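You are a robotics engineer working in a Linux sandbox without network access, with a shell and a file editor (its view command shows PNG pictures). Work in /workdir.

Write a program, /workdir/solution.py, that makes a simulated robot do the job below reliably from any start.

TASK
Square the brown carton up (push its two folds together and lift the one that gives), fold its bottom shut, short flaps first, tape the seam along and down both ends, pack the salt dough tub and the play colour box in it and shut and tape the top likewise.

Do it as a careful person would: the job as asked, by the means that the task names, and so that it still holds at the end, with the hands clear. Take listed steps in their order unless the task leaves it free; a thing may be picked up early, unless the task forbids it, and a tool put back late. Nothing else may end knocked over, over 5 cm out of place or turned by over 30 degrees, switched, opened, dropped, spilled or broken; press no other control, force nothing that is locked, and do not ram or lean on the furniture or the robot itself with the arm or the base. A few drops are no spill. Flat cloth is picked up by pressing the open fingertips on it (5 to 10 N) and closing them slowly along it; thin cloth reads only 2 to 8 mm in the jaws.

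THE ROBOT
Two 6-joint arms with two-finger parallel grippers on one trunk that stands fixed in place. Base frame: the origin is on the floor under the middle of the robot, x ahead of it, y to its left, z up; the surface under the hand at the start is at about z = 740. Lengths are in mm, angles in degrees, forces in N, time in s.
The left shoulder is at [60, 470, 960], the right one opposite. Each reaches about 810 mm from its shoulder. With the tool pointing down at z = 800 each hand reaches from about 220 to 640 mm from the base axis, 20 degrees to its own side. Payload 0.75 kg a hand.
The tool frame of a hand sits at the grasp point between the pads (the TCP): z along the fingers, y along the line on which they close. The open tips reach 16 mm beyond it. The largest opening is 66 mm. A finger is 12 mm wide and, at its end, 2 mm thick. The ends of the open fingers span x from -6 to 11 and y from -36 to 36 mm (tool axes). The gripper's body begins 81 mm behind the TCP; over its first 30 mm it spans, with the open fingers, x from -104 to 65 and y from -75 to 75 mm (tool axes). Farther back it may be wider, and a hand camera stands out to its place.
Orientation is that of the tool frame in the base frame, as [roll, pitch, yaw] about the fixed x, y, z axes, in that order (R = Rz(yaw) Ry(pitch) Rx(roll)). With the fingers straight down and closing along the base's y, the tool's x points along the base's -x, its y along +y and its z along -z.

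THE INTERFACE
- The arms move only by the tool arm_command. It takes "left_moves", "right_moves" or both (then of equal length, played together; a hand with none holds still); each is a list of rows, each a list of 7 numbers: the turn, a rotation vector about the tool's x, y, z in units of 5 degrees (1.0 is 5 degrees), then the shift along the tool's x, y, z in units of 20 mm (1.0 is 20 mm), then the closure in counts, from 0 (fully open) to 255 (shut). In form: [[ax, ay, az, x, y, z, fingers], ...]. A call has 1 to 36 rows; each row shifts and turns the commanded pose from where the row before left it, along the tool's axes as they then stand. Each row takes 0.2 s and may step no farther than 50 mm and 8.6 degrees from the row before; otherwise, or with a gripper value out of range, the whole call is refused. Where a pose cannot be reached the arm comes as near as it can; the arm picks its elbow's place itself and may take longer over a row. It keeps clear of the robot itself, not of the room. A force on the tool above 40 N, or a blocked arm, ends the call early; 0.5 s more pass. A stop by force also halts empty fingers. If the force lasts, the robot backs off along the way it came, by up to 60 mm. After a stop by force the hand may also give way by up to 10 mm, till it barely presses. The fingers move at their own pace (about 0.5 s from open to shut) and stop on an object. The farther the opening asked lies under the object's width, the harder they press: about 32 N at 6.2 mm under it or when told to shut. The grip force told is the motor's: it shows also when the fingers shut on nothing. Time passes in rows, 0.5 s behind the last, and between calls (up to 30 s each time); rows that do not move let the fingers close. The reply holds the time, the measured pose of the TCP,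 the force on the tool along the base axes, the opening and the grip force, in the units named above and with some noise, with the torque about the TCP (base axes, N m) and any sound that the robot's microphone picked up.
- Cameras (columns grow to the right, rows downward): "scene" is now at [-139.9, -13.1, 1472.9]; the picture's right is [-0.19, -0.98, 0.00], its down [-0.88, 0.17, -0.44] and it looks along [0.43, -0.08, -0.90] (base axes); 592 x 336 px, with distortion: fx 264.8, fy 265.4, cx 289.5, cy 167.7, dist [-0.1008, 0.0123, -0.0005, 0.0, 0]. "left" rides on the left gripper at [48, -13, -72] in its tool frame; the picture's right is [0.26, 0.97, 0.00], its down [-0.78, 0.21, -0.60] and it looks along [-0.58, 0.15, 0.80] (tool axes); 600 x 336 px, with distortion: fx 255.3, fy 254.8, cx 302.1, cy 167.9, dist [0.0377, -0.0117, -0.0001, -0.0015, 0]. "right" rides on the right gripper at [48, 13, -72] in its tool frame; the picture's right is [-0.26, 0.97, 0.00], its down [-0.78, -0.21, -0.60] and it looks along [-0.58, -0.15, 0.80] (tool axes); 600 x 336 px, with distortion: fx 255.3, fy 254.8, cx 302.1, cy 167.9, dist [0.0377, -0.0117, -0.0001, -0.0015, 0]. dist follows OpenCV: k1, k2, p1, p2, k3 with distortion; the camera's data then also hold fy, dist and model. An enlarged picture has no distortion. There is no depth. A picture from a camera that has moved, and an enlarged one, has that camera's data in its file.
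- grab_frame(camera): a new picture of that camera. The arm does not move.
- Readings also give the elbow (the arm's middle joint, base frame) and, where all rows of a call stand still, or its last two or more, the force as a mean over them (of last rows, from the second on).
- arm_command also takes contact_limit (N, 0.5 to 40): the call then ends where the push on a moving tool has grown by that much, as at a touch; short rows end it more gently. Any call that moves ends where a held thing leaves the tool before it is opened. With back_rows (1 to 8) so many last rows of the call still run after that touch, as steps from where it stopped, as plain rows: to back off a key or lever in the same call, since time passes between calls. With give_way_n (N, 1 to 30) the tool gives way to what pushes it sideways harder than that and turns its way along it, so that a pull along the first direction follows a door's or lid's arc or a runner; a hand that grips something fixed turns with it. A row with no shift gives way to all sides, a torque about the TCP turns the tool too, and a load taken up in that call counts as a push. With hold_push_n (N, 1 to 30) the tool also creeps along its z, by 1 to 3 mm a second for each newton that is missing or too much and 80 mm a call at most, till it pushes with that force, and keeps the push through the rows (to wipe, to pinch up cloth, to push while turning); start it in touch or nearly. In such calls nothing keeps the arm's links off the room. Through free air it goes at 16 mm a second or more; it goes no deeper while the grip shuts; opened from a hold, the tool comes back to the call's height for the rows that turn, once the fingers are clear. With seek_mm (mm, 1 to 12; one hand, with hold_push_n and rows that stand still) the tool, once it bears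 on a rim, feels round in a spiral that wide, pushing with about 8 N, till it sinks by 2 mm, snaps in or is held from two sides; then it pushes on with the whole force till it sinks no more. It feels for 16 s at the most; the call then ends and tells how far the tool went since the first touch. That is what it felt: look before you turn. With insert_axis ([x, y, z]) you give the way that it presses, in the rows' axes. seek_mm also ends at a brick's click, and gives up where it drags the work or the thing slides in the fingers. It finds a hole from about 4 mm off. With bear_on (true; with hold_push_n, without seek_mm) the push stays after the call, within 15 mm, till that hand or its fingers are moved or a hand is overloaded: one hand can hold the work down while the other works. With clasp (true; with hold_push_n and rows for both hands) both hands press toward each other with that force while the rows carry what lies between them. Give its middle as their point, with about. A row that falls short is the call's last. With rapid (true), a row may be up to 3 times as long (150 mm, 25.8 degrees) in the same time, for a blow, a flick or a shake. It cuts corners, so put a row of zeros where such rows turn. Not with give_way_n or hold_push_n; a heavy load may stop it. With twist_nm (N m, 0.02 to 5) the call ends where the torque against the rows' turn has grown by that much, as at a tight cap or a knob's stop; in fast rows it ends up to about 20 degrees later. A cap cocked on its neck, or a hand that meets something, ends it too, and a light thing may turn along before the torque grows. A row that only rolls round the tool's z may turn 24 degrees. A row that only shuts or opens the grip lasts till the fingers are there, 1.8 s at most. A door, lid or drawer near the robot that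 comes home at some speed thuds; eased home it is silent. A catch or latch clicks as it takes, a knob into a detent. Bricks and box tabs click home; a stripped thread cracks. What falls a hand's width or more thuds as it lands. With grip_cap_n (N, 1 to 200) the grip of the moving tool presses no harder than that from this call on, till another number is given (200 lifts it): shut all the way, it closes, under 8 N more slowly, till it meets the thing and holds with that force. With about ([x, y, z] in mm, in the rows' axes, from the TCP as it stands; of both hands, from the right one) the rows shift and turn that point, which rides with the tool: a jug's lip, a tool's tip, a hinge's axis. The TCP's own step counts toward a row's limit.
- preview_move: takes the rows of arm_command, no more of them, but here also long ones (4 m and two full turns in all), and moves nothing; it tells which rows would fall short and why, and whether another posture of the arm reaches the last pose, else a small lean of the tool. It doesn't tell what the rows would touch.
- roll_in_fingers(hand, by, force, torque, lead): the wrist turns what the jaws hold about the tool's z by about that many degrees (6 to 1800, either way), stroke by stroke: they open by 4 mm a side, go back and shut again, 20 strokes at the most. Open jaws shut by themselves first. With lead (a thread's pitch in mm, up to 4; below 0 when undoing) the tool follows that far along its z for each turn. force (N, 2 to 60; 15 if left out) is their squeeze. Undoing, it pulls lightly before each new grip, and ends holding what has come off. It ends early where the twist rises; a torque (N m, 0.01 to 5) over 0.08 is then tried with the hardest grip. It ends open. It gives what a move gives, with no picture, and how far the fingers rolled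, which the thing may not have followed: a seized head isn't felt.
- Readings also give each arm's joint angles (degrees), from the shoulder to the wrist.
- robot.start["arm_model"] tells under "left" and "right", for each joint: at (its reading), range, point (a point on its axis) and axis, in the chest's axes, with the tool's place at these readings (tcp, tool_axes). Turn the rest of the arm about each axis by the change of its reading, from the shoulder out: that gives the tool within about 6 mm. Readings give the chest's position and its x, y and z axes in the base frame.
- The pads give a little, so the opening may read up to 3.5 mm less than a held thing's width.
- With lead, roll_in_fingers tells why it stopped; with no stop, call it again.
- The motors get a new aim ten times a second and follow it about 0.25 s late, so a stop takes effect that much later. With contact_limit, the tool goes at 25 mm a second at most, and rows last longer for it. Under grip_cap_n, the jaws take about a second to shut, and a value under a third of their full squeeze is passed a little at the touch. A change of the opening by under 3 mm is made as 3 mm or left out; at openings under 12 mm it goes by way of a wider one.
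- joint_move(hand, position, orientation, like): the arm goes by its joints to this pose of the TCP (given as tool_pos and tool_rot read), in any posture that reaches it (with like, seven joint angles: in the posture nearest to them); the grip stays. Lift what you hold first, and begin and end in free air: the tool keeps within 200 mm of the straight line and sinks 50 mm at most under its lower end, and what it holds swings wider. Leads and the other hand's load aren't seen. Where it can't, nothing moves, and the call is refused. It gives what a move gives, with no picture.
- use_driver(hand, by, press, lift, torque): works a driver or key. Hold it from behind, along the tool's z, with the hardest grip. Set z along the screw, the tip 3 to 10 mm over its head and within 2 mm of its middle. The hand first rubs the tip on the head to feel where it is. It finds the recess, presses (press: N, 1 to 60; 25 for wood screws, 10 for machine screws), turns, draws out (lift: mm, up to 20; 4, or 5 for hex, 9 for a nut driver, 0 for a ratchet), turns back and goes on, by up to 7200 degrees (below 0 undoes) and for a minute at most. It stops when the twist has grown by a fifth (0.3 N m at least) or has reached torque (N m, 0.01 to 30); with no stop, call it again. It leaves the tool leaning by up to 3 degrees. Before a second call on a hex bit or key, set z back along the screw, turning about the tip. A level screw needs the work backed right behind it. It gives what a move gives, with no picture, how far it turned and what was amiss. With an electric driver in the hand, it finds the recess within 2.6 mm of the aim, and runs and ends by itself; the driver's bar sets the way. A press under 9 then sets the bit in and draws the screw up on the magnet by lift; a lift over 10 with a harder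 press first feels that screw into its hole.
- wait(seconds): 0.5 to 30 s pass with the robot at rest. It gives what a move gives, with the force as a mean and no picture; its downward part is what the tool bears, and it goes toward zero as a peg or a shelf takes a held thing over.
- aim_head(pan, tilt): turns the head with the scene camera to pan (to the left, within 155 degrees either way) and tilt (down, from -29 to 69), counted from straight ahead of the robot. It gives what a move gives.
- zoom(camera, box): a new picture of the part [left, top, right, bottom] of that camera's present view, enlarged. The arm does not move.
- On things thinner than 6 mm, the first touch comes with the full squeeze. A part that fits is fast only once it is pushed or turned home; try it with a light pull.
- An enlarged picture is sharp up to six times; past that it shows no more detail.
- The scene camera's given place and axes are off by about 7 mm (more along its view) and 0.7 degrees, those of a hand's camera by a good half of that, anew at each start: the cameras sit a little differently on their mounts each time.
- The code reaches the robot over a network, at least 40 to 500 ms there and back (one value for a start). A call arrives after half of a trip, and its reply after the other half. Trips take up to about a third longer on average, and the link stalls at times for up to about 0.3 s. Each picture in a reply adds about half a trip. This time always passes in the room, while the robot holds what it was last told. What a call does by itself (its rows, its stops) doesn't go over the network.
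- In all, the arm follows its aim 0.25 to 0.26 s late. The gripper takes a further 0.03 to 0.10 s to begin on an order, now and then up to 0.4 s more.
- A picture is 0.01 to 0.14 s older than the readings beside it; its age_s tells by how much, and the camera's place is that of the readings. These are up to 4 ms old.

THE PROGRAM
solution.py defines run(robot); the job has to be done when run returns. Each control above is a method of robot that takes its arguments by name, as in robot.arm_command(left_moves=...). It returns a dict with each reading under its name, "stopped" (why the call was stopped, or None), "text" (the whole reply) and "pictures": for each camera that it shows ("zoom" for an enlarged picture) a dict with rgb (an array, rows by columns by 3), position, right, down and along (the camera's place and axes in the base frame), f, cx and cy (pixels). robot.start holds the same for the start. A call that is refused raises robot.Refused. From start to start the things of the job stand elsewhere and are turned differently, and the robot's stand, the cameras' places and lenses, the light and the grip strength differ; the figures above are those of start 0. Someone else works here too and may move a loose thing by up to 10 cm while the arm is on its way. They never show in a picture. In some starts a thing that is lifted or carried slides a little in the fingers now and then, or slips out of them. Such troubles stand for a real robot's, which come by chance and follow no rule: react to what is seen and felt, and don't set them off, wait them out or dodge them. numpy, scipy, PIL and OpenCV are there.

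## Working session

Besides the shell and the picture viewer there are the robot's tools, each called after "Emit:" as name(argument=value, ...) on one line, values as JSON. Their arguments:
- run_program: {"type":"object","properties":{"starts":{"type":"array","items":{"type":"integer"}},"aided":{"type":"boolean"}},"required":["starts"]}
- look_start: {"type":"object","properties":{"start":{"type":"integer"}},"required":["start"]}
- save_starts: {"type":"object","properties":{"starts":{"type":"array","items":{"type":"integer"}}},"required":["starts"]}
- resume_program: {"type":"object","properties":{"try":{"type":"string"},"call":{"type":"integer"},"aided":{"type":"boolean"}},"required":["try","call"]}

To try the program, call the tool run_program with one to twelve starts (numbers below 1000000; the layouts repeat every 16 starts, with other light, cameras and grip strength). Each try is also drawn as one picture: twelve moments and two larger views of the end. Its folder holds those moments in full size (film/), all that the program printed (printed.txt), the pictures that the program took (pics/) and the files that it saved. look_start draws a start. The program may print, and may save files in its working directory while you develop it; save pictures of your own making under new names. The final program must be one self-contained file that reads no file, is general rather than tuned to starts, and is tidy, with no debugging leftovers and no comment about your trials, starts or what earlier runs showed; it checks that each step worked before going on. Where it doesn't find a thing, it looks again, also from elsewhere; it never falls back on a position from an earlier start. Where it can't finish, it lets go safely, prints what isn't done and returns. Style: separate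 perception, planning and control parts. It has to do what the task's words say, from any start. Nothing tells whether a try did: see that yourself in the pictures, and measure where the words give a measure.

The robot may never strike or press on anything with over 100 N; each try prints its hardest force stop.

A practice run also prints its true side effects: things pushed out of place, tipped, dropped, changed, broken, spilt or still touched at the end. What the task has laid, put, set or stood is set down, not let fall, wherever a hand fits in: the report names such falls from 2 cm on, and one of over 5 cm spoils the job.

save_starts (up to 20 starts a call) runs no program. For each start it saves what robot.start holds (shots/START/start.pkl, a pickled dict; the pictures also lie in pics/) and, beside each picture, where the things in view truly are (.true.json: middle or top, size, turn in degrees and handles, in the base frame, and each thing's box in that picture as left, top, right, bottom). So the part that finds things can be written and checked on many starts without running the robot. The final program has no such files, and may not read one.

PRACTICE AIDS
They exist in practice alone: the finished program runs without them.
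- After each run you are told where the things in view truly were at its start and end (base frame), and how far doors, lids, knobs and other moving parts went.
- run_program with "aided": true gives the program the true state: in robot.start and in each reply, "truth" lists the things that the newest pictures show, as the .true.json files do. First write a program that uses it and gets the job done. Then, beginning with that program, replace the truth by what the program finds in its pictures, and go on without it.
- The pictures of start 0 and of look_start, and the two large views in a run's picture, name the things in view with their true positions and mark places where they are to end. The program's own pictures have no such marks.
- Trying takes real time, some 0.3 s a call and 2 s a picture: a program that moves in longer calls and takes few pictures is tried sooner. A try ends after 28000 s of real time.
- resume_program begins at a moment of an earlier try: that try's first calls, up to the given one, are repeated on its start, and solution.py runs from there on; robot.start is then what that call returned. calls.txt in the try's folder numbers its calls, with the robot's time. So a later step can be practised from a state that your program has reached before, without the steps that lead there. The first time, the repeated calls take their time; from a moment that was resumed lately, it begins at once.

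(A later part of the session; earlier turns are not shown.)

```bash
cd /workdir && cat src/a_base.py src/d_things.py src/c_calibration.py
```

```text
"""Square up a flat carton, shut and tape its bottom, pack it, shut and tape its top."""
from copy import copy
from itertools import combinations, product

import cv2
import numpy as np
from scipy.optimize import least_squares, minimize
from scipy.sparse import coo_matrix
from scipy.sparse.csgraph import connected_components
from scipy.spatial.transform import Rotation

# ======================================================================== geometry

X, Y, Z = np.eye(3)
HANDS = ('left', 'right')


class Failed(Exception):
    """A step did not work and cannot be made good."""


class Stopped(Failed):
    """A move ended early: the hand met something, or lost what it held."""


def vec(*values):
    return np.array(values, float)


def unit(v):
    v = np.asarray(v, float)
    return v / np.linalg.norm(v)


def sind(a):
    return np.sin(np.radians(a))


def cosd(a):
    return np.cos(np.radians(a))


def wrap(angle, period=360.0):
    return (angle + period / 2) % period - period / 2


def turn(rotvec):
    """Rotation matrix of a rotation vector given in degrees."""
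    return Rotation.from_rotvec(np.radians(np.asarray(rotvec, float))).as_matrix()


def rotvec(R):
    return np.degrees(Rotation.from_matrix(R).as_rotvec())


def frame(z, y):
    """Orientation whose z axis is z and whose y axis is as near to y as can be."""
    z = unit(z)
    y = unit(np.asarray(y, float) - z * np.dot(y, z))
    return np.column_stack([np.cross(y, z), y, z])


class Pose:
    """A rigid placement: position p in mm and orientation R."""

    def __init__(self, p=(0, 0, 0), R=np.eye(3)):
        self.p, self.R = np.array(p, float), np.array(R, float)

    def __call__(self, *local):
        return self.p + self.R @ np.ravel(local)

    def __mul__(self, other):
        return Pose(self(other.p), self.R @ other.R)

    def __add__(self, shift):
        return Pose(self.p + np.asarray(shift, float), self.R)

    def __sub__(self, shift):
        return self + -np.asarray(shift, float)

    def inverse(self):
        return Pose(-self.R.T @ self.p, self.R.T)

    def turned(self, rotation, centre):
        R = turn(rotation)
        return Pose(centre + R @ (self.p - centre), R @ self.R)

    def toward(self, other, share):
        return Pose(self.p + (other.p - self.p) * share,
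                    self.R @ turn(rotvec(self.R.T @ other.R) * share))


DOWN = frame(-Z, Y)
TIP, OUTER, INNER = vec(0, 0, 16), vec(0, -33, 16), vec(8, 33, 16)


def at(point, R, local=TIP):
    """The tool pose that puts a point of the tool at a point of the room."""
    return Pose(np.asarray(point, float) - R @ np.asarray(local, float), R)


# ======================================================================== arm model

SHOULDER = {'left': vec(60, 470, 960), 'right': vec(60, -470, 960)}
UPPER_ARM, FOREARM, HAND, ELBOW_BEND = 305.9, 300.0, 199.7, 11.23
MIRROR = {'left': vec(-1, 1, 1, -1, 1, -1), 'right': np.ones(6)}
JOINT_LOW = vec(-175, -104, 2, -175, -105, -175)
JOINT_HIGH = vec(175, 70, 178, 175, 126, 175)
STIFFNESS = vec(85, 300, 250, 200, 200, 15) * np.pi / 180
PLAY_FIXED, PLAY_PER_LEVER = vec(0.32, 0.19, 0.55, 0.2, 0.15, 0.36), vec(0, 1.55, 0, 0, 0, 0)
SAG_PER_LEVER = vec(0, 3.05, 2.0, 4.8, 2.0, 0)
MASS_SHARES = np.array([[0, 0.35, 0, 0, 0, 0], [0, 0.25, 0.5, 0, 0, 0], [0, 0.4, 0.5, 1, 1, 0]])


def about_z(a):
    c, s = cosd(a), sind(a)
    return np.array([[c, -s, 0], [s, c, 0], [0, 0, 1]])


def about_y(a):
    c, s = cosd(a), sind(a)
    return np.array([[c, 0, s], [0, 1, 0], [-s, 0, c]])


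def forward(hand, q):
    """Tool pose, joint axes and a point on each axis at the joint angles q."""
    waist = about_z(q[0])
    upper = waist @ about_y(q[1])
    fore = upper @ about_y(q[2])
    rolled = fore @ about_z(q[3])
    pitched = rolled @ about_y(q[4])
    tool = pitched @ about_z(q[5])
    base = SHOULDER[hand]
    elbow = base + upper @ vec(sind(ELBOW_BEND), 0, cosd(ELBOW_BEND)) * UPPER_ARM
    wrist = elbow + fore[:, 2] * FOREARM
    axes = np.array([Z, waist[:, 1], waist[:, 1], fore[:, 2], rolled[:, 1], tool[:, 2]])
    return Pose(wrist + tool[:, 2] * HAND, tool), axes, np.array([base, base, elbow, wrist, wrist, wrist])


def inverse(hand, pose, near=None):
    """Joint angles for a tool pose, in the wrist posture nearest to near; None if out of reach."""
    w = pose.p - pose.R[:, 2] * HAND - SHOULDER[hand]
    cos_elbow = (w @ w - UPPER_ARM ** 2 - FOREARM ** 2) / (2 * UPPER_ARM * FOREARM)
    if abs(cos_elbow) > 1:
        return None
    elbow = np.degrees(np.arccos(cos_elbow))
    waist = np.degrees(np.arctan2(w[1], w[0]))
    shoulder = np.degrees(np.arctan2(np.hypot(w[0], w[1]), w[2])
                          - np.arctan2(FOREARM * sind(elbow), UPPER_ARM + FOREARM * cosd(elbow))) - ELBOW_BEND
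    M = (about_z(waist) @ about_y(shoulder + elbow + ELBOW_BEND)).T @ pose.R
    roll, pitch, spin = np.degrees([np.arctan2(M[1, 2], M[0, 2]), np.arccos(np.clip(M[2, 2], -1, 1)),
                                    np.arctan2(M[2, 1], -M[2, 0])])
    q = vec(waist, shoulder, elbow + ELBOW_BEND, roll, pitch, spin)
    if near is None:
        return q
    flipped = vec(*q[:3], wrap(roll + 180), -pitch, wrap(spin + 180))
    return min((q, flipped), key=lambda c: np.abs(wrap(c - near)).sum())


def within_reach(hand, pose):
    """The pose itself or, if the arm is too short for it, the nearest one that it reaches."""
    wrist = pose.p - pose.R[:, 2] * HAND - SHOULDER[hand]
    return pose - unit(wrist) * max(0, np.linalg.norm(wrist) - UPPER_ARM - FOREARM + 2.5)


def joint_margin(hand, pose, near=None):
    """Degrees left to the nearest joint limit or to the stretched elbow; below zero if out of reach."""
    q = inverse(hand, pose, near)
    if q is None:
        return -99.0
    return min((q - JOINT_LOW).min(), (JOINT_HIGH - q).min(), q[2] - ELBOW_BEND - 8)


def yielding(hand, q, push, twist=np.zeros(3)):
    """How far each joint trails its command: by load, when the tool exerts push (N) and twist (N m), and by friction."""
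    pose, axes, points = forward(hand, q)
    moment = lambda place, force: np.einsum('ij,ij->i', axes, np.cross((place - points) / 1000, force))
    masses = points[2], points[3], points[3] + pose.R[:, 2] * 100
    lever = sum(share * moment(place, -Z) for share, place in zip(MASS_SHARES, masses))
    return (moment(pose.p, push) + axes @ twist) / STIFFNESS - SAG_PER_LEVER * lever, PLAY_FIXED + PLAY_PER_LEVER * np.abs(lever)


# ======================================================================== the things' shapes

TABLE = 740.0
LENGTH, WIDTH, HEIGHT, FLAP, BOARD = 200.0, 140.0, 96.0, 70.0, 3.5
LONG_CREASE, SHORT_CREASE = 380.0, 260.0
TUB_RADIUS, TUB_HEIGHT, BOX_SIZE = 28.0, 63.0, vec(95, 45, 50)
ROLLER, ROLLER_RADIUS = vec(141.5, -50.5, 0), 12.0


def block(low, high):
    return np.array([[x, y, z] for x in (low[0], high[0]) for y in (low[1], high[1]) for z in (low[2], high[2])], float)


def cylinder(x, y, radius, low, high):
    return np.array([[x + radius * cosd(a), y + radius * sind(a), z] for a in range(0, 360, 15) for z in (low, high)])


def placed(pose, solids):
    return [solid @ pose.R.T + pose.p for solid in solids]


def upright(x, y, yaw=0.0, z=TABLE):
    return Pose((x, y, z), about_z(yaw))


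def heading(pose):
    return np.degrees(np.arctan2(pose.R[1, 0], pose.R[0, 0]))


def close_to(one, other, distance, angle):
    return np.linalg.norm((one.p - other.p)[:2]) < distance and abs(wrap(heading(one) - heading(other))) < angle


class Thing:
    """A thing that lies on the table: its body, and the coloured parts that it is known by."""

    def __init__(self, name, body, colours, marks, anchor, symmetry, zone, printed=False):
        self.name, self.body, self.colours, self.marks = name, body, colours, marks or body
        self.anchor, self.symmetry, self.zone, self.printed = vec(*anchor), symmetry, zone, printed


TUB = Thing('salt dough tub', [cylinder(0, 0, TUB_RADIUS, 0, TUB_HEIGHT)], ['purple'],
            [cylinder(0, 0, TUB_RADIUS, TUB_HEIGHT - 9, TUB_HEIGHT)], (0, 0, 60), None, 'left')
BOX = Thing('play colour box', [block(BOX_SIZE * (-0.5, -0.5, 0), BOX_SIZE * (0.5, 0.5, 1))], ['yellow'],
            None, (0, 0, 28), 180, 'left', printed=True)
FLAT_CARTON = Thing('brown carton', [block((-118, -240, 3), (118, 100, 9))], ['card'], None, (0, -70, 6), 180, 'middle')
GUN_MIDDLE, GUN_WEIGHT, RED = 29.0, 4.5, ['red', 'glossy red']
GUN_HANDLE, GUN_TOE, GUN_CENTRE = vec(-50, -18, -5), vec(150, -18, -29), vec(15, -5, -3)
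GUN_RED = [block((-154, -28, -16), (-31, -8, 16)), cylinder(35, 10, 35.5, 25, 28)]
GUN_ROLL = [cylinder(35, 10, 52, -24, 26)]
GUN_TAPE = [np.vstack([cylinder(*ROLLER[:2], ROLLER_RADIUS, -24, 24), [(80, 35, -24), (80, 35, 24)]])]
GUN_NOSE = [block((80, -63, -29), (154, -26, 25))]
GUN = Thing('tape gun', placed(Pose(GUN_MIDDLE * Z), GUN_RED + GUN_ROLL + GUN_NOSE), RED,
            placed(Pose(GUN_MIDDLE * Z), GUN_RED), (-93, -18, 33), 360, 'right')
FALLEN_GUN, GUN_TAIL = copy(GUN), vec(-115, -18, -5)
GUN_PLATE = [np.array([(x, y, -GUN_MIDDLE) for x, y in ((-45, -35), (-45, 22), (60, 30), (154, -45), (141, -63))], float)]
GUN_RESTS = [Pose(height * Z, about_y(-pitch) @ turn(roll * X)) for height, pitch, roll in (
    (GUN_MIDDLE, 0, 0), (GUN_MIDDLE, 0, 180), (46, 7, 90), (51, 18, -90), (62, 0, -90), (76, -25, -90), (86, -48, -90))]


def lying_tube(angle):
    """The carton on its front wall, its side walls raised by angle, in the flat carton's frame."""
    up, out = vec(0, -cosd(angle), sind(angle)), vec(0, sind(angle), cosd(angle)) * BOARD
    left, right = vec(0, LENGTH / 2, BOARD), vec(0, -LENGTH / 2, BOARD)
    section = [left - BOARD * Z, left + out, right - BOARD * Z, right - out]
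    section += [point + WIDTH * up for point in (left + BOARD * Z, left + out, right + BOARD * Z, right - out)]
    return [np.array([point + x * X for point in section for x in (-HEIGHT / 2 - FLAP, HEIGHT / 2 + FLAP)])]


OPEN_END, CREASED_END, SHUT_END = (0, 0), (25, 0), (90, 90)


def carton_parts(upper, lower, skew=0.0):
    """The standing carton's walls and flaps about its middle; upper and lower are the short and the long flaps' angles."""
    parts = []
    for yaw in (0, 90, 180, 270):
        long = yaw % 180 > 0
        out, half, crease = (WIDTH / 2, LENGTH / 2, HEIGHT / 2 + 1) if long else (LENGTH / 2, WIDTH / 2, HEIGHT / 2 - 3)
        side = [block((out, -half - 1, -crease), (out + BOARD, half + 1, crease))]
        for end, angles in ((1, upper), (-1, lower)):
            flap = block((0, 3 - half, 0), (BOARD, half - 3, FLAP)) @ about_y(-angles[long]).T
            side.append((flap + (out, 0, crease)) * (1, 1, end))
        parts += [part @ about_z(yaw).T for part in side]
    return [part + np.outer(part[:, 1], X) * sind(skew) for part in parts]


LID, RIM = HEIGHT / 2 + 3, HEIGHT / 2 + 1 + FLAP
HALF_SIZE = vec(LENGTH / 2 + BOARD, WIDTH / 2 + BOARD, LID)


# ======================================================================== perception: cameras

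class View:
    """A picture and the camera that took it."""

    def __init__(self, picture):
        self.rgb = np.ascontiguousarray(picture['rgb'])
        self.pose = Pose(picture['position'], np.column_stack([picture[k] for k in ('right', 'down', 'along')]))
        self.focal = vec(picture['f'], picture.get('fy', picture['f']))
        self.centre = vec(picture['cx'], picture['cy'])
        self.distortion = np.array(picture.get('dist', np.zeros(5)), float)
        self.size = vec(*self.rgb.shape[1::-1])

    def matrix(self):
        return np.array([[self.focal[0], 0, self.centre[0]], [0, self.focal[1], self.centre[1]], [0, 0, 1]])

    def rays(self, pixels):
        """Unit rays through pixels, in the camera's axes."""
        flat = cv2.undistortPointsIter(np.reshape(pixels, (-1, 1, 2)).astype(float), self.matrix(), self.distortion,
                                       None, None, (cv2.TERM_CRITERIA_COUNT, 20, 0)).reshape(-1, 2)
        rays = np.column_stack([flat, np.ones(len(flat))])
        return rays / np.linalg.norm(rays, axis=1, keepdims=True)

    def project(self, points):
        local = (np.asarray(points, float) - self.pose.p) @ self.pose.R
        flat = local[..., :2] / np.maximum(local[..., 2:], 1e-6)
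        r2 = np.minimum((flat ** 2).sum(-1, keepdims=True), 3.0)
        k1, k2, p1, p2 = self.distortion[:4]
        bent = flat * (1 + k1 * r2 + k2 * r2 ** 2 + 2 * (flat @ vec(p2, p1))[..., None]) + r2 * vec(p2, p1)
        return bent * self.focal + self.centre

    def at_height(self, pixels, z):
        """The points at height z that show at these pixels."""
        rays = self.rays(pixels) @ self.pose.R.T
        return self.pose.p + rays * ((z - self.pose.p[2]) / rays[:, 2:])


class Calibration:
    """Zero errors of the arms' joints and of the cameras' mounts, from pictures of the same things."""

    SPREAD = np.r_[np.tile([1.5, 0.5, 0.5, 3, 2, 3, 2.5, 2.5, 2.5, 0.3, 0.3, 0.3], 2), 4, 4, 7, 0.5, 0.5, 0.5]

    def __init__(self):
        self.values = np.zeros(len(self.SPREAD))

    def joints(self, hand, values=None):
        start = 12 * HANDS.index(hand)
        return (self.values if values is None else values)[start:start + 6]

    def camera(self, name, told, q, values=None):
        """The true pose of a camera from its told pose and the told joint angles of its arm."""
        values = self.values if values is None else values
        if name == 'scene':
            return told * Pose(values[24:27], turn(values[27:30]))
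        mount = values[12 * HANDS.index(name) + 6:][:6]
        return (forward(name, q + self.joints(name, values))[0] * forward(name, q)[0].inverse()
                * told * Pose(mount[:3], turn(mount[3:])))

    def fit(self, shots):
        """Fit to shots of (camera, view, joint angles). Gives how many good sightings each shot has."""
        owner, rays, pixel, pairs = self.matches(shots)

        def lines(values, chosen):
            poses = [self.camera(name, view.pose, q, values) for name, view, q in shots]
            origins, turns = np.array([p.p for p in poses]), np.array([p.R for p in poses])
            return origins[owner[chosen]], np.einsum('nij,nj->ni', turns[owner[chosen]], rays[chosen])

        def misses(values, chosen, track):
            return triangulate(*lines(values, chosen), track, pixel[chosen])

        def adjust(chosen, track, scale):
            for _ in range(4):
                miss = misses(self.values, chosen, track)[1]
                size = np.sqrt(np.bincount(track, (miss ** 2).sum(1)) / np.bincount(track))[track]
                weight = np.repeat(1 / (scale * (1 + (size / scale) ** 2)), 3)
                steps = np.eye(len(self.values)) * self.SPREAD * 1e-3
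                slope = np.column_stack([(misses(self.values + s, chosen, track)[1] - miss).ravel() * 1e3 for s in steps])
                A, b = slope * weight[:, None], miss.ravel() * weight
                self.values = self.values - self.SPREAD * np.linalg.solve(
                    A.T @ A + np.eye(len(self.values)), A.T @ b + self.values / self.SPREAD)

        for scale in (16, 8, 4, 2, 1, 0.6):
            points, miss = misses(self.values, pairs.ravel(), np.repeat(np.arange(len(pairs)), 2))
            good = ((np.linalg.norm(miss, axis=1).reshape(-1, 2).max(1) < 2.5 * scale)
                    & (points > (150, -900, 650)).all(1) & (points < (1100, 900, 1150)).all(1))
            if good.sum() < 20:
                return np.zeros(len(shots), int)
            adjust(pairs[good].ravel(), np.repeat(np.arange(good.sum()), 2), scale)
        links = coo_matrix((np.ones(good.sum()), pairs[good].T), shape=(len(owner),) * 2)
        chosen = np.unique(pairs[good])
        group = connected_components(links, directed=False)[1]
        for limit in (6, 3, 1.5):
            track = np.unique(group[chosen], return_inverse=True)[1]
            chosen = chosen[np.linalg.norm(misses(self.values, chosen, track)[1], axis=1) < limit]
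            chosen = chosen[np.bincount(group[chosen])[group[chosen]] > 1]
            adjust(chosen, np.unique(group[chosen], return_inverse=True)[1], limit / 2.5)
        return np.bincount(owner[chosen], minlength=len(shots))

    @staticmethod
    def matches(shots):
        """Features of all shots: whose they are, their rays, a pixel's angle, and the pairs that look alike."""
        sift = cv2.SIFT_create(900, contrastThreshold=0.02)
        greys = [cv2.cvtColor(view.rgb, cv2.COLOR_RGB2GRAY) for _, view, _ in shots]
        owner, rays, pixel, marks = [], [], [], []
        for i, (name, view, _) in enumerate(shots):
            mask = None
            if name != 'scene':
                lightest = np.max([g for g, shot in zip(greys, shots) if shot[0] == name], axis=0)
                fingers = lightest < 0.55 * np.percentile(lightest, 80)
                mask = 1 - cv2.dilate(fingers.astype(np.uint8), np.ones((13, 13), np.uint8))
            keys, looks = sift.detectAndCompute(greys[i], mask)
            if len(keys) > 1:
                marks.append((len(owner), name, np.sqrt(looks / looks.sum(1, keepdims=True))))
                owner += [i] * len(keys)
                rays += list(view.rays([key.pt for key in keys]))
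                pixel += [max(1, key.size / 6) / view.focal[0] for key in keys]
        pairs = [np.zeros((0, 2), int)]
        for (first, one, a), (second, other, b) in combinations(marks, 2):
            if not one == other == 'scene':
                distance = np.sqrt(np.maximum(2 - 2 * a @ b.T, 0))
                rows, best, nearest = np.arange(len(a)), distance.argmin(1), np.partition(distance, 1, axis=1)
                sure = (nearest[:, 0] < 0.8 * nearest[:, 1]) & (distance.argmin(0)[best] == rows)
                pairs.append(np.column_stack([first + rows[sure], second + best[sure]]))
        return np.array(owner), np.array(rays), np.array(pixel), np.vstack(pairs)


def triangulate(origins, directions, track, pixel):
    """The point nearest to the lines of each track, and by how many pixels each line misses it."""
    across = np.eye(3) - directions[:, :, None] * directions[:, None, :]
    distance = np.full(len(track), 500.0)
    for _ in range(2):
        weighted = across / ((distance * pixel) ** 2)[:, None, None]
        A, b = np.zeros((track.max() + 1, 3, 3)), np.zeros((track.max() + 1, 3))
        np.add.at(A, track, weighted)
        np.add.at(b, track, np.einsum('nij,nj->ni', weighted, origins))
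        points = np.linalg.solve(A + 1e-9 * np.eye(3), b[..., None])[..., 0]
        distance = np.maximum(np.einsum('ni,ni->n', points[track] - origins, directions), 100)
    return points, np.einsum('nij,nj->ni', across, points[track] - origins) / (distance * pixel)[:, None]
```

```bash
cd /workdir && cat src/e_sight.py
```

```text
# ======================================================================== perception: colours and outlines

PALETTE = {'table': (0, 0), 'grey': (0.13, -0.08), 'card': (0.36, -0.47), 'roll': (0.56, -0.92),
           'yellow': (0.22, -0.98), 'red': (1.2, -0.25), 'glossy red': (0.75, -0.1), 'purple': (0.52, 0.57), 'blue': (-0.63, 0.55)}
ZONES = {'left': block((220, -100, TABLE), (700, 480, TABLE)), 'middle': block((180, -440, TABLE), (740, 220, TABLE)),
         'right': block((220, -760, TABLE), (720, -180, TABLE))}
BEHIND, UNDER_GUN = block((480, -340, TABLE), (800, 120, TABLE + 60)), block((180, -700, TABLE), (850, 200, TABLE + 100))


def tint(rgb):
    """Red and blue against green, and brightness, all as logarithms."""
    light = np.log(np.asarray(rgb, np.float32) + 4)
    return np.stack([light[..., 0] - light[..., 1], light[..., 2] - light[..., 1], light.max(-1)], -1)


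def tints(view, table):
    """The tint of each pixel against that of the table."""
    return tint(cv2.GaussianBlur(view.rgb.astype(np.float32), (0, 0), 0.9)) - table


def table_tint(views):
    """The tint of the table top, which is the bluest of what fills much of it."""
    grid = np.stack(np.meshgrid(np.arange(290, 500, 6), np.arange(-450, 450, 6), TABLE), -1).reshape(-1, 3)
    samples = []
    for view in views:
        pixels = view.project(grid).round().astype(int)
        pixels = pixels[(pixels >= 0).all(1) & (pixels < view.size).all(1)]
        samples.append(tint(cv2.blur(view.rgb, (3, 3))[pixels[:, 1], pixels[:, 0]]))
    samples = np.vstack(samples)
    samples = samples[samples[:, 2] > np.percentile(samples[:, 2], 90) - 0.45]
    blueness = samples[:, 1] - samples[:, 0]
    return np.median(samples[blueness > np.percentile(blueness, 85) - 0.1], axis=0)


class Evidence:
    """For each pixel of a view, how far it speaks for (1) or against (-1) a thing of some colours being there."""

    def __init__(self, view, table, colours, neutral=()):
        seen = tints(view, table)
        distance = {name: np.hypot(seen[..., 0] - u, seen[..., 1] - v) for name, (u, v) in PALETTE.items()}
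        nearest = lambda names: np.min([distance[name] for name in names], axis=0)
        own, other = nearest(colours), nearest([name for name in PALETTE if name not in colours])
        self.view, self.weights = view, np.clip(2 * (other - own) / (other + own), -1, 1)
        self.weights[(seen[..., 2] < -0.55) & (nearest(('grey', 'table')) < np.minimum(own, 0.25))] = 0
        if neutral:
            self.weights[nearest(neutral) <= np.minimum(own, other)] = 0

    def outline(self, solids, cover=()):
        """The weights round the solids' outline, and a mask of the outline within them, less what other solids cover."""
        corners = [self.view.project(solid) for solid in (*solids, *cover)]
        low = np.clip(np.floor(np.vstack(corners).min(0)), 0, self.view.size - 1).astype(int)
        high = np.clip(np.ceil(np.vstack(corners).max(0)), 0, self.view.size - 1).astype(int) + 1
        window = self.weights[low[1]:high[1], low[0]:high[0]]
        mask = np.zeros(window.shape, np.uint8)
        for i, points in enumerate(corners):
            hull = cv2.convexHull(np.clip((points - low) * 16, -1e5, 1e5).round().astype(np.int32))
            cv2.fillConvexPoly(mask, hull, int(i < len(solids)), cv2.LINE_8, 4)
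        return window, mask.view(bool)

    def score(self, solids, cover=()):
        window, mask = self.outline(solids, cover)
        return float(window[mask].sum())

    def share(self, solids, cover=()):
        """The shares of the solids' outline that speak for and against them."""
        window, mask = self.outline(solids, cover)
        inside = window[mask] if mask.any() else np.zeros(1)
        return float((inside > 0.2).mean()), float((inside < -0.2).mean())

    def fill_print(self, size, near=None):
        """Take no notice of specks of other colours, up to this size in mm."""
        point = self.view.at_height(self.view.size / 2, TABLE)[0] if near is None else near
        distance = (point - self.view.pose.p) @ self.view.pose.R[:, 2]
        width = 2 * int(size * self.view.focal[0] / np.clip(distance, 90, 1000) / 2) + 3
        self.weights = cv2.morphologyEx(self.weights, cv2.MORPH_CLOSE,
                                        cv2.getStructuringElement(cv2.MORPH_ELLIPSE, (width, width)))

    def overrule(self, solids, weight):
        window, mask = self.outline(solids)
        window[mask] = weight

    def discount(self, backdrop):
        """Take no notice of the colour where an earlier view from the same place showed it already."""
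        mapping = backdrop.view.matrix() @ backdrop.view.pose.R.T @ self.view.pose.R @ np.linalg.inv(self.view.matrix())
        before = cv2.warpPerspective(cv2.dilate(backdrop.weights, np.ones((3, 3))), mapping, self.weights.shape[::-1],
                                     flags=cv2.WARP_INVERSE_MAP | cv2.INTER_LINEAR, borderValue=-1)
        self.weights[(before > -0.2) & (self.weights > 0)] = 0

    def blobs(self, z, least_area):
        """Where the patches of the colour lie, if they are at height z and as large as that (in mm2)."""
        count, _, stats, centres = cv2.connectedComponentsWithStats((self.weights > 0.3).astype(np.uint8))
        places = self.view.at_height(centres[1:], z) if count > 1 else np.zeros((0, 3))
        areas = stats[1:, cv2.CC_STAT_AREA] * (np.linalg.norm(places - self.view.pose.p, axis=1) / self.view.focal[0]) ** 2
        return places[areas > least_area]


def best_fit(score, starts, steps, rounds=2):
    """The values near the best of the starts that score the highest."""
    values, steps = np.array(max(starts, key=score), float), np.asarray(steps, float)
    for size in 0.4 ** np.arange(rounds):
        simplex = np.vstack([np.zeros(len(steps)), np.eye(len(steps))]) * size
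        values = values + steps * minimize(
            lambda change: -score(values + steps * change), simplex[0], method='Nelder-Mead',
            options=dict(initial_simplex=simplex - size / 3, xatol=0.02, fatol=1e9, adaptive=len(steps) > 3)).x
    return values


def locate(thing, view, table, near=None):
    """The likeliest place of a thing on the table in one view, and whether it truly shows there."""
    evidence = Evidence(view, table, thing.colours)
    if thing.printed:
        evidence.fill_print(22, near and near(0, 0, BOX_SIZE[2]))
    count = 3 if thing.symmetry else 2
    marks = lambda values: placed(upright(*values), thing.marks)
    if near is None:
        starts = [(*(place - about_z(yaw) @ thing.anchor)[:2], yaw)[:count]
                  for place in evidence.blobs(TABLE + thing.anchor[2], 800) if 150 < place[0] < 750
                  for yaw in (np.arange(-0.5, 0.5, 1 / 24) * thing.symmetry if thing.symmetry else [0])]
    else:
        starts = [(*near.p[:2], heading(near))[:count]]
    if not starts:
        return None, False
    values = best_fit(lambda values: evidence.score(marks(values)), starts, [12, 12, 8][:count], rounds=3)
    shown, against = evidence.share(marks(values))
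    return upright(*values), shown > 0.45 and against < 0.22


def held_gun(view, table, tool, hold):
    """The tool's pose in the frame of the gun that it holds, starting from a guess; None if no gun shows there."""
    red, whole = Evidence(view, table, RED), Evidence(view, table, [*RED, 'roll', 'card'])
    changed = lambda values: hold.turned(values[0] * Y, GUN_HANDLE) + values[1] * X
    parts = lambda values, solids: placed(tool * changed(values).inverse(), solids)
    score = lambda values: red.score(parts(values, GUN_RED)) + whole.score(parts(values, GUN_RED + GUN_ROLL + GUN_TAPE))
    values = best_fit(score, list(product(range(-20, 21, 5), range(-45, 16, 10))), (6, 10), 3)
    shown, against = whole.share(parts(values, GUN_ROLL + GUN_TAPE))
    return changed(values) if shown > 0.6 and against < 0.15 else None


def fallen_gun(view, table):
    """The gun's likeliest pose in one view, whichever way up it rests, and whether it truly shows there."""
    red, whole = Evidence(view, table, RED), Evidence(view, table, [*RED, 'roll'], ['card'])

    def parts(gun):
        side = gun.inverse()(view.pose.p)[2]
        return (placed(gun, GUN_RED if side > GUN_MIDDLE else GUN_RED[:1]), placed(gun, GUN_RED + GUN_ROLL + GUN_TAPE),
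                placed(gun, GUN_PLATE if side < -GUN_MIDDLE else []))

    def score(gun):
        handle, body, plate = parts(gun)
        return red.score(handle, plate) + whole.score(body, plate)

    def fitted(rest):
        anchor = rest(GUN_RED[0].mean(0))
        starts = [(*(place - about_z(yaw) @ anchor)[:2], yaw) for place in red.blobs(TABLE + anchor[2], 500)
                  if 100 < place[0] < 850 and place[1] < 200 for yaw in range(0, 360, 15)]
        return [upright(*best_fit(lambda values: score(upright(*values) * rest), starts, (15, 15, 8), 3)) * rest] if starts else []
    gun = max((gun for rest in GUN_RESTS for gun in fitted(rest)), key=score, default=None)
    if gun is None:
        return None, False
    handle, body, plate = parts(gun)
    return gun, red.share(handle, plate)[0] > 0.3 and whole.share(body, plate)[1] < 0.25


def lid_place(view, table, carton):
    """The shut carton's place, made exact across its length by its seam or the tape on that, and by its lid's long edges."""
    seen = np.dstack([tints(view, table), Evidence(view, table, ['card', 'roll']).weights])
    along, edge = np.arange(-94, 95, 3.0), HALF_SIZE[1]

    def score(place):
        def line(across):
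            points = np.stack(np.broadcast_arrays(along, across, LID - 1), -1) @ place.R.T + place.p
            return cv2.remap(seen, view.project(points)[None].astype(np.float32), None, cv2.INTER_LINEAR)[0]
        beside = np.minimum(line(-3), line(3))
        steps = [(2 * (beside - line(0))[:, 2], beside), ((line(edge - 3) - line(edge + 2))[:, 2], line(edge - 3)),
                 ((line(3 - edge) - line(-2 - edge))[:, 3] / 5, line(3 - edge))]
        steps += [((line(21.5 * side) - line(26.5 * side))[:, :2] @ (0.5, -1), line(26.5 * side)) for side in (-1, 1)]
        return sum(np.clip(step, 0, 0.4) @ (card[:, 3] > 0) for step, card in steps)
    return max((carton * upright(0, across, yaw, 0) for across in np.arange(-12, 12.1, 1) for yaw in np.arange(-7, 7.1, 0.5)), key=score)


class TableMap:
    """Where things other than the job's own stand on the table, where its near edge is and where the leaflets begin."""

    CELL, CORNER, SHAPE = 4.0, vec(100, -760), (175, 350)

    def __init__(self, views, table, own_solids):
        grid = np.moveaxis(np.indices(self.SHAPE), 0, -1) * self.CELL + self.CORNER
        taken = np.ones(self.SHAPE, np.uint8)
        for view in views:
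            seen = tints(view, table)
            own = np.zeros(seen.shape[:2], np.uint8)
            for solid in own_solids:
                cv2.fillConvexPoly(own, cv2.convexHull(view.project(solid).round().astype(np.int32)), 1)
            bare = (np.hypot(seen[..., 0], seen[..., 1]) < 0.075) & (seen[..., 2] > -0.85)
            bare |= cv2.dilate(own, np.ones((13, 13), np.uint8)) > 0
            pixels = view.project(np.dstack([grid, np.full(self.SHAPE, TABLE)])).round().astype(int)
            shown = (pixels >= 0).all(-1) & (pixels < view.size).all(-1)
            taken[shown] = ~bare[pixels[shown, 1], pixels[shown, 0]]
        taken = cv2.morphologyEx(taken, cv2.MORPH_OPEN, np.ones((3, 3), np.uint8))
        x, y = grid[:, 0, 0], grid[0, :, 1]
        self.edge = float(np.percentile(x[np.argmin(taken[:, abs(y) < 300], axis=0)], 70))
        taken[x < self.edge + 16] = 0
        boards = cv2.morphologyEx(cv2.morphologyEx(taken, cv2.MORPH_CLOSE, np.ones((5, 5), np.uint8)), cv2.MORPH_OPEN,
                                  np.ones((20, 40), np.uint8)) * (x[:, None] > 440)
        self.taken, self.back_line = taken, np.where(boards.any(0), x[np.argmax(boards, axis=0)], x[-1])

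    def cells(self, points):
        index = np.round((np.asarray(points)[..., :2] - self.CORNER) / self.CELL).astype(int)
        return np.clip(index, 0, np.array(self.SHAPE) - 1)

    def back(self, low, high):
        """The nearest x at which a leaflet begins between two values of y."""
        first, last = self.cells([(0, low), (0, high)])[:, 1]
        return float(self.back_line[first:last + 1].min())


# ======================================================================== perception: looking

def tape_contrast(view, table, carton, places):
    """The least difference in tint between the middle of the carton and its two sides, at places given as (along, height)."""
    seen = cv2.blur(tints(view, table), (7, 7))[..., :2]
    tint_at = lambda *point: seen[tuple(np.clip(view.project(carton(*point)[None])[0], 0, view.size - 1).astype(int)[::-1])]
    return min(np.linalg.norm(tint_at(along, 0, height) - tint_at(along, across, height))
               for along, height in places for across in (-48, 48))


class Eyes:
    """Takes pictures and finds the job's things in them."""

    def __init__(self, rig):
        self.rig, self.calibration, self.tints = rig, Calibration(), {}
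        self.overview = self.backdrop = None

    def shot(self, camera, box=None):
        """The camera's name, its picture as the robot tells it, and the told joint angles of its arm."""
        if box is None:
            picture = self.rig.call('grab_frame', camera=camera)['pictures'][camera]
        else:
            picture = self.rig.call('zoom', camera=camera, box=[int(v) for v in box])['pictures']['zoom']
        arm = self.rig.arms.get(camera)
        return camera, View(picture), arm and arm.measured_joints() - arm.zero

    def corrected(self, shot):
        camera, view, q = shot
        view = copy(view)
        view.pose = self.calibration.camera(camera, view.pose, q)
        return view

    def calibrate(self, shots):
        """Learn the joints' zeros, the cameras' places and the colour of the light. False if too little was seen."""
        sightings = self.calibration.fit(shots)
        for camera in ('scene', *HANDS):
            chosen = [i for i, shot in enumerate(shots) if shot[0] == camera]
            if sightings[chosen].sum() < 100:
                return False
            self.tints[camera] = table_tint([self.corrected(shots[i]) for i in chosen])
        self.overview = self.view('scene')
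        return True

    def view(self, camera):
        return self.corrected(self.shot(camera))

    def zoom(self, solids, margin=12):
        """An enlarged view from the head that takes in these solids."""
        pixels, size = self.overview.project(np.vstack(solids)), self.overview.size
        scale = np.clip(((np.ptp(pixels, axis=0) + 2 * margin) / size).max(), 1 / 6, 1)
        low = np.clip((pixels.min(0) + pixels.max(0) - size * scale) / 2, 0, size * (1 - scale))
        return self.corrected(self.shot('scene', [*low, *(low + size * scale)]))

    def find(self, thing, camera='scene', near=None):
        """Where a thing stands on the table; None if this camera does not show it."""
        table = self.tints[camera]
        if camera != 'scene':
            place, shows = locate(thing, self.view(camera), table, near)
            return place if shows else None
        for zone in [None] * (near is not None) + sorted(ZONES, key=lambda name: name != thing.zone):
            place = locate(thing, self.zoom([ZONES[zone]], 0), table)[0] if zone else near
            if place is not None:
                place, shows = locate(thing, self.zoom(placed(place, thing.body)), table, place)
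                if shows:
                    return place
        return None

    def fit(self, shape, starts, steps, colours=('card',), neutral=()):
        """The values of a shape that fit the head's view the best; None if the shape does not show."""
        view = self.zoom([solid for start in starts for solid in shape(*start)], 22)
        evidence = Evidence(view, self.tints['scene'], colours, neutral)
        evidence.discount(self.backdrop)
        values = best_fit(lambda values: evidence.score(shape(*values)), starts, steps, rounds=3)
        shown, against = evidence.share(shape(*values))
        return values if shown > 0.45 and against < 0.12 else None

    def tube(self, near):
        """The place of the lying carton and the angle that its walls are raised by."""
        shape = lambda x, y, yaw, angle: placed(upright(x, y, yaw), lying_tube(np.clip(angle, 0, 135)))
        starts = [(near.p[0], near.p[1] + dy, heading(near), angle) for dy in range(-60, 61, 20) for angle in range(2, 120, 11)]
        values = self.fit(shape, starts, (12, 12, 6, 10))
        return (None, None) if values is None else (upright(*values[:3]), np.clip(values[3], 0, 135))

    def carton(self, near, upper, lower):
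        """The place of the standing carton's middle, with its upper and lower flaps at these angles."""
        place = lambda x, y, yaw: upright(x, y, yaw, TABLE + (LID if lower == SHUT_END else RIM))
        starts = [(near.p[0] + dx, near.p[1] + dy, heading(near) + yaw, 0)
                  for dx, dy, yaw in product((-25, 0, 25), (-25, 0, 25), range(-90, 90, 15))]
        values = self.fit(lambda x, y, yaw, skew: placed(place(x, y, yaw), carton_parts(upper, lower, np.clip(skew, -14, 14))),
                          starts, (12, 12, 6, 4), ('card', 'roll'), ('yellow', 'purple'))
        return None if values is None else place(*values[:2], 112 + wrap(values[2] - 112, 180))

    def shut_carton(self, near, lower):
        """The place of the standing carton whose upper end is shut; the place given, if that does not show."""
        carton = self.carton(near, SHUT_END, lower) or near
        return lid_place(self.zoom(placed(carton, [block(HALF_SIZE * (-1, -1, 1), HALF_SIZE)]), 16), self.tints['scene'], carton)

    def seam_taped(self, carton):
        """Whether tape shows all along the seam on top."""
        view = self.zoom(placed(carton, [block(HALF_SIZE * (-1, -1, 0), HALF_SIZE)]))
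        return tape_contrast(view, self.tints['scene'], carton, [(along, LID) for along in range(-80, 81, 20)]) > 0.15

    def end_taped(self, carton, side):
        """Whether tape shows down the near end, to the head, or down the far end, to the right hand."""
        camera = 'scene' if side > 0 else 'right'
        view = self.zoom(placed(carton, [block(HALF_SIZE * (1, -1, -1), HALF_SIZE)])) if side > 0 else self.view(camera)
        return tape_contrast(view, self.tints[camera], carton, [(side * HALF_SIZE[0], height) for height in (16, 26, 36)]) > 0.045

    def inside(self, thing, carton):
        """Whether the tub or the box shows within the open carton."""
        mouth = placed(carton, [block((-LENGTH / 2, -WIDTH / 2, RIM), (LENGTH / 2, WIDTH / 2, RIM))])
        return Evidence(self.zoom(mouth), self.tints['scene'], thing.colours).share(mouth)[0] > 0.012

    def gun_hold(self, tool, guess):
        """The pose of the tool in the frame of the gun that hangs from it."""
        return held_gun(self.zoom(placed(tool * guess.inverse(), GUN_RED + GUN_TAPE), 22), self.tints['scene'], tool, guess)

    def fallen_gun(self):
        """The pose of the gun, whichever way up it rests; None if the head does not see it."""
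        gun = fallen_gun(self.zoom([UNDER_GUN], 0), self.tints['scene'])[0]
        gun, shows = gun and fallen_gun(self.zoom(placed(gun, GUN_RED + GUN_TAPE), 30), self.tints['scene']) or (None, False)
        return gun if shows else None

    def note_backdrop(self, table_map):
        """Remember where the leaflets behind the work are printed in the carton's colour."""
        self.backdrop = Evidence(self.zoom([BEHIND], 0), self.tints['scene'], ['card'])
        self.backdrop.overrule([block((0, -900, TABLE), (table_map.back(-250, 0) + 4, 900, TABLE))], -1)

    def table_map(self, places):
        own = [solid for thing, place in places.items() for solid in placed(place, thing.body)]
        views = [self.view('scene')] + [self.zoom([ZONES[zone]], 0) for zone in ('middle', 'left')]
        return TableMap(views, self.tints['scene'], own)
```

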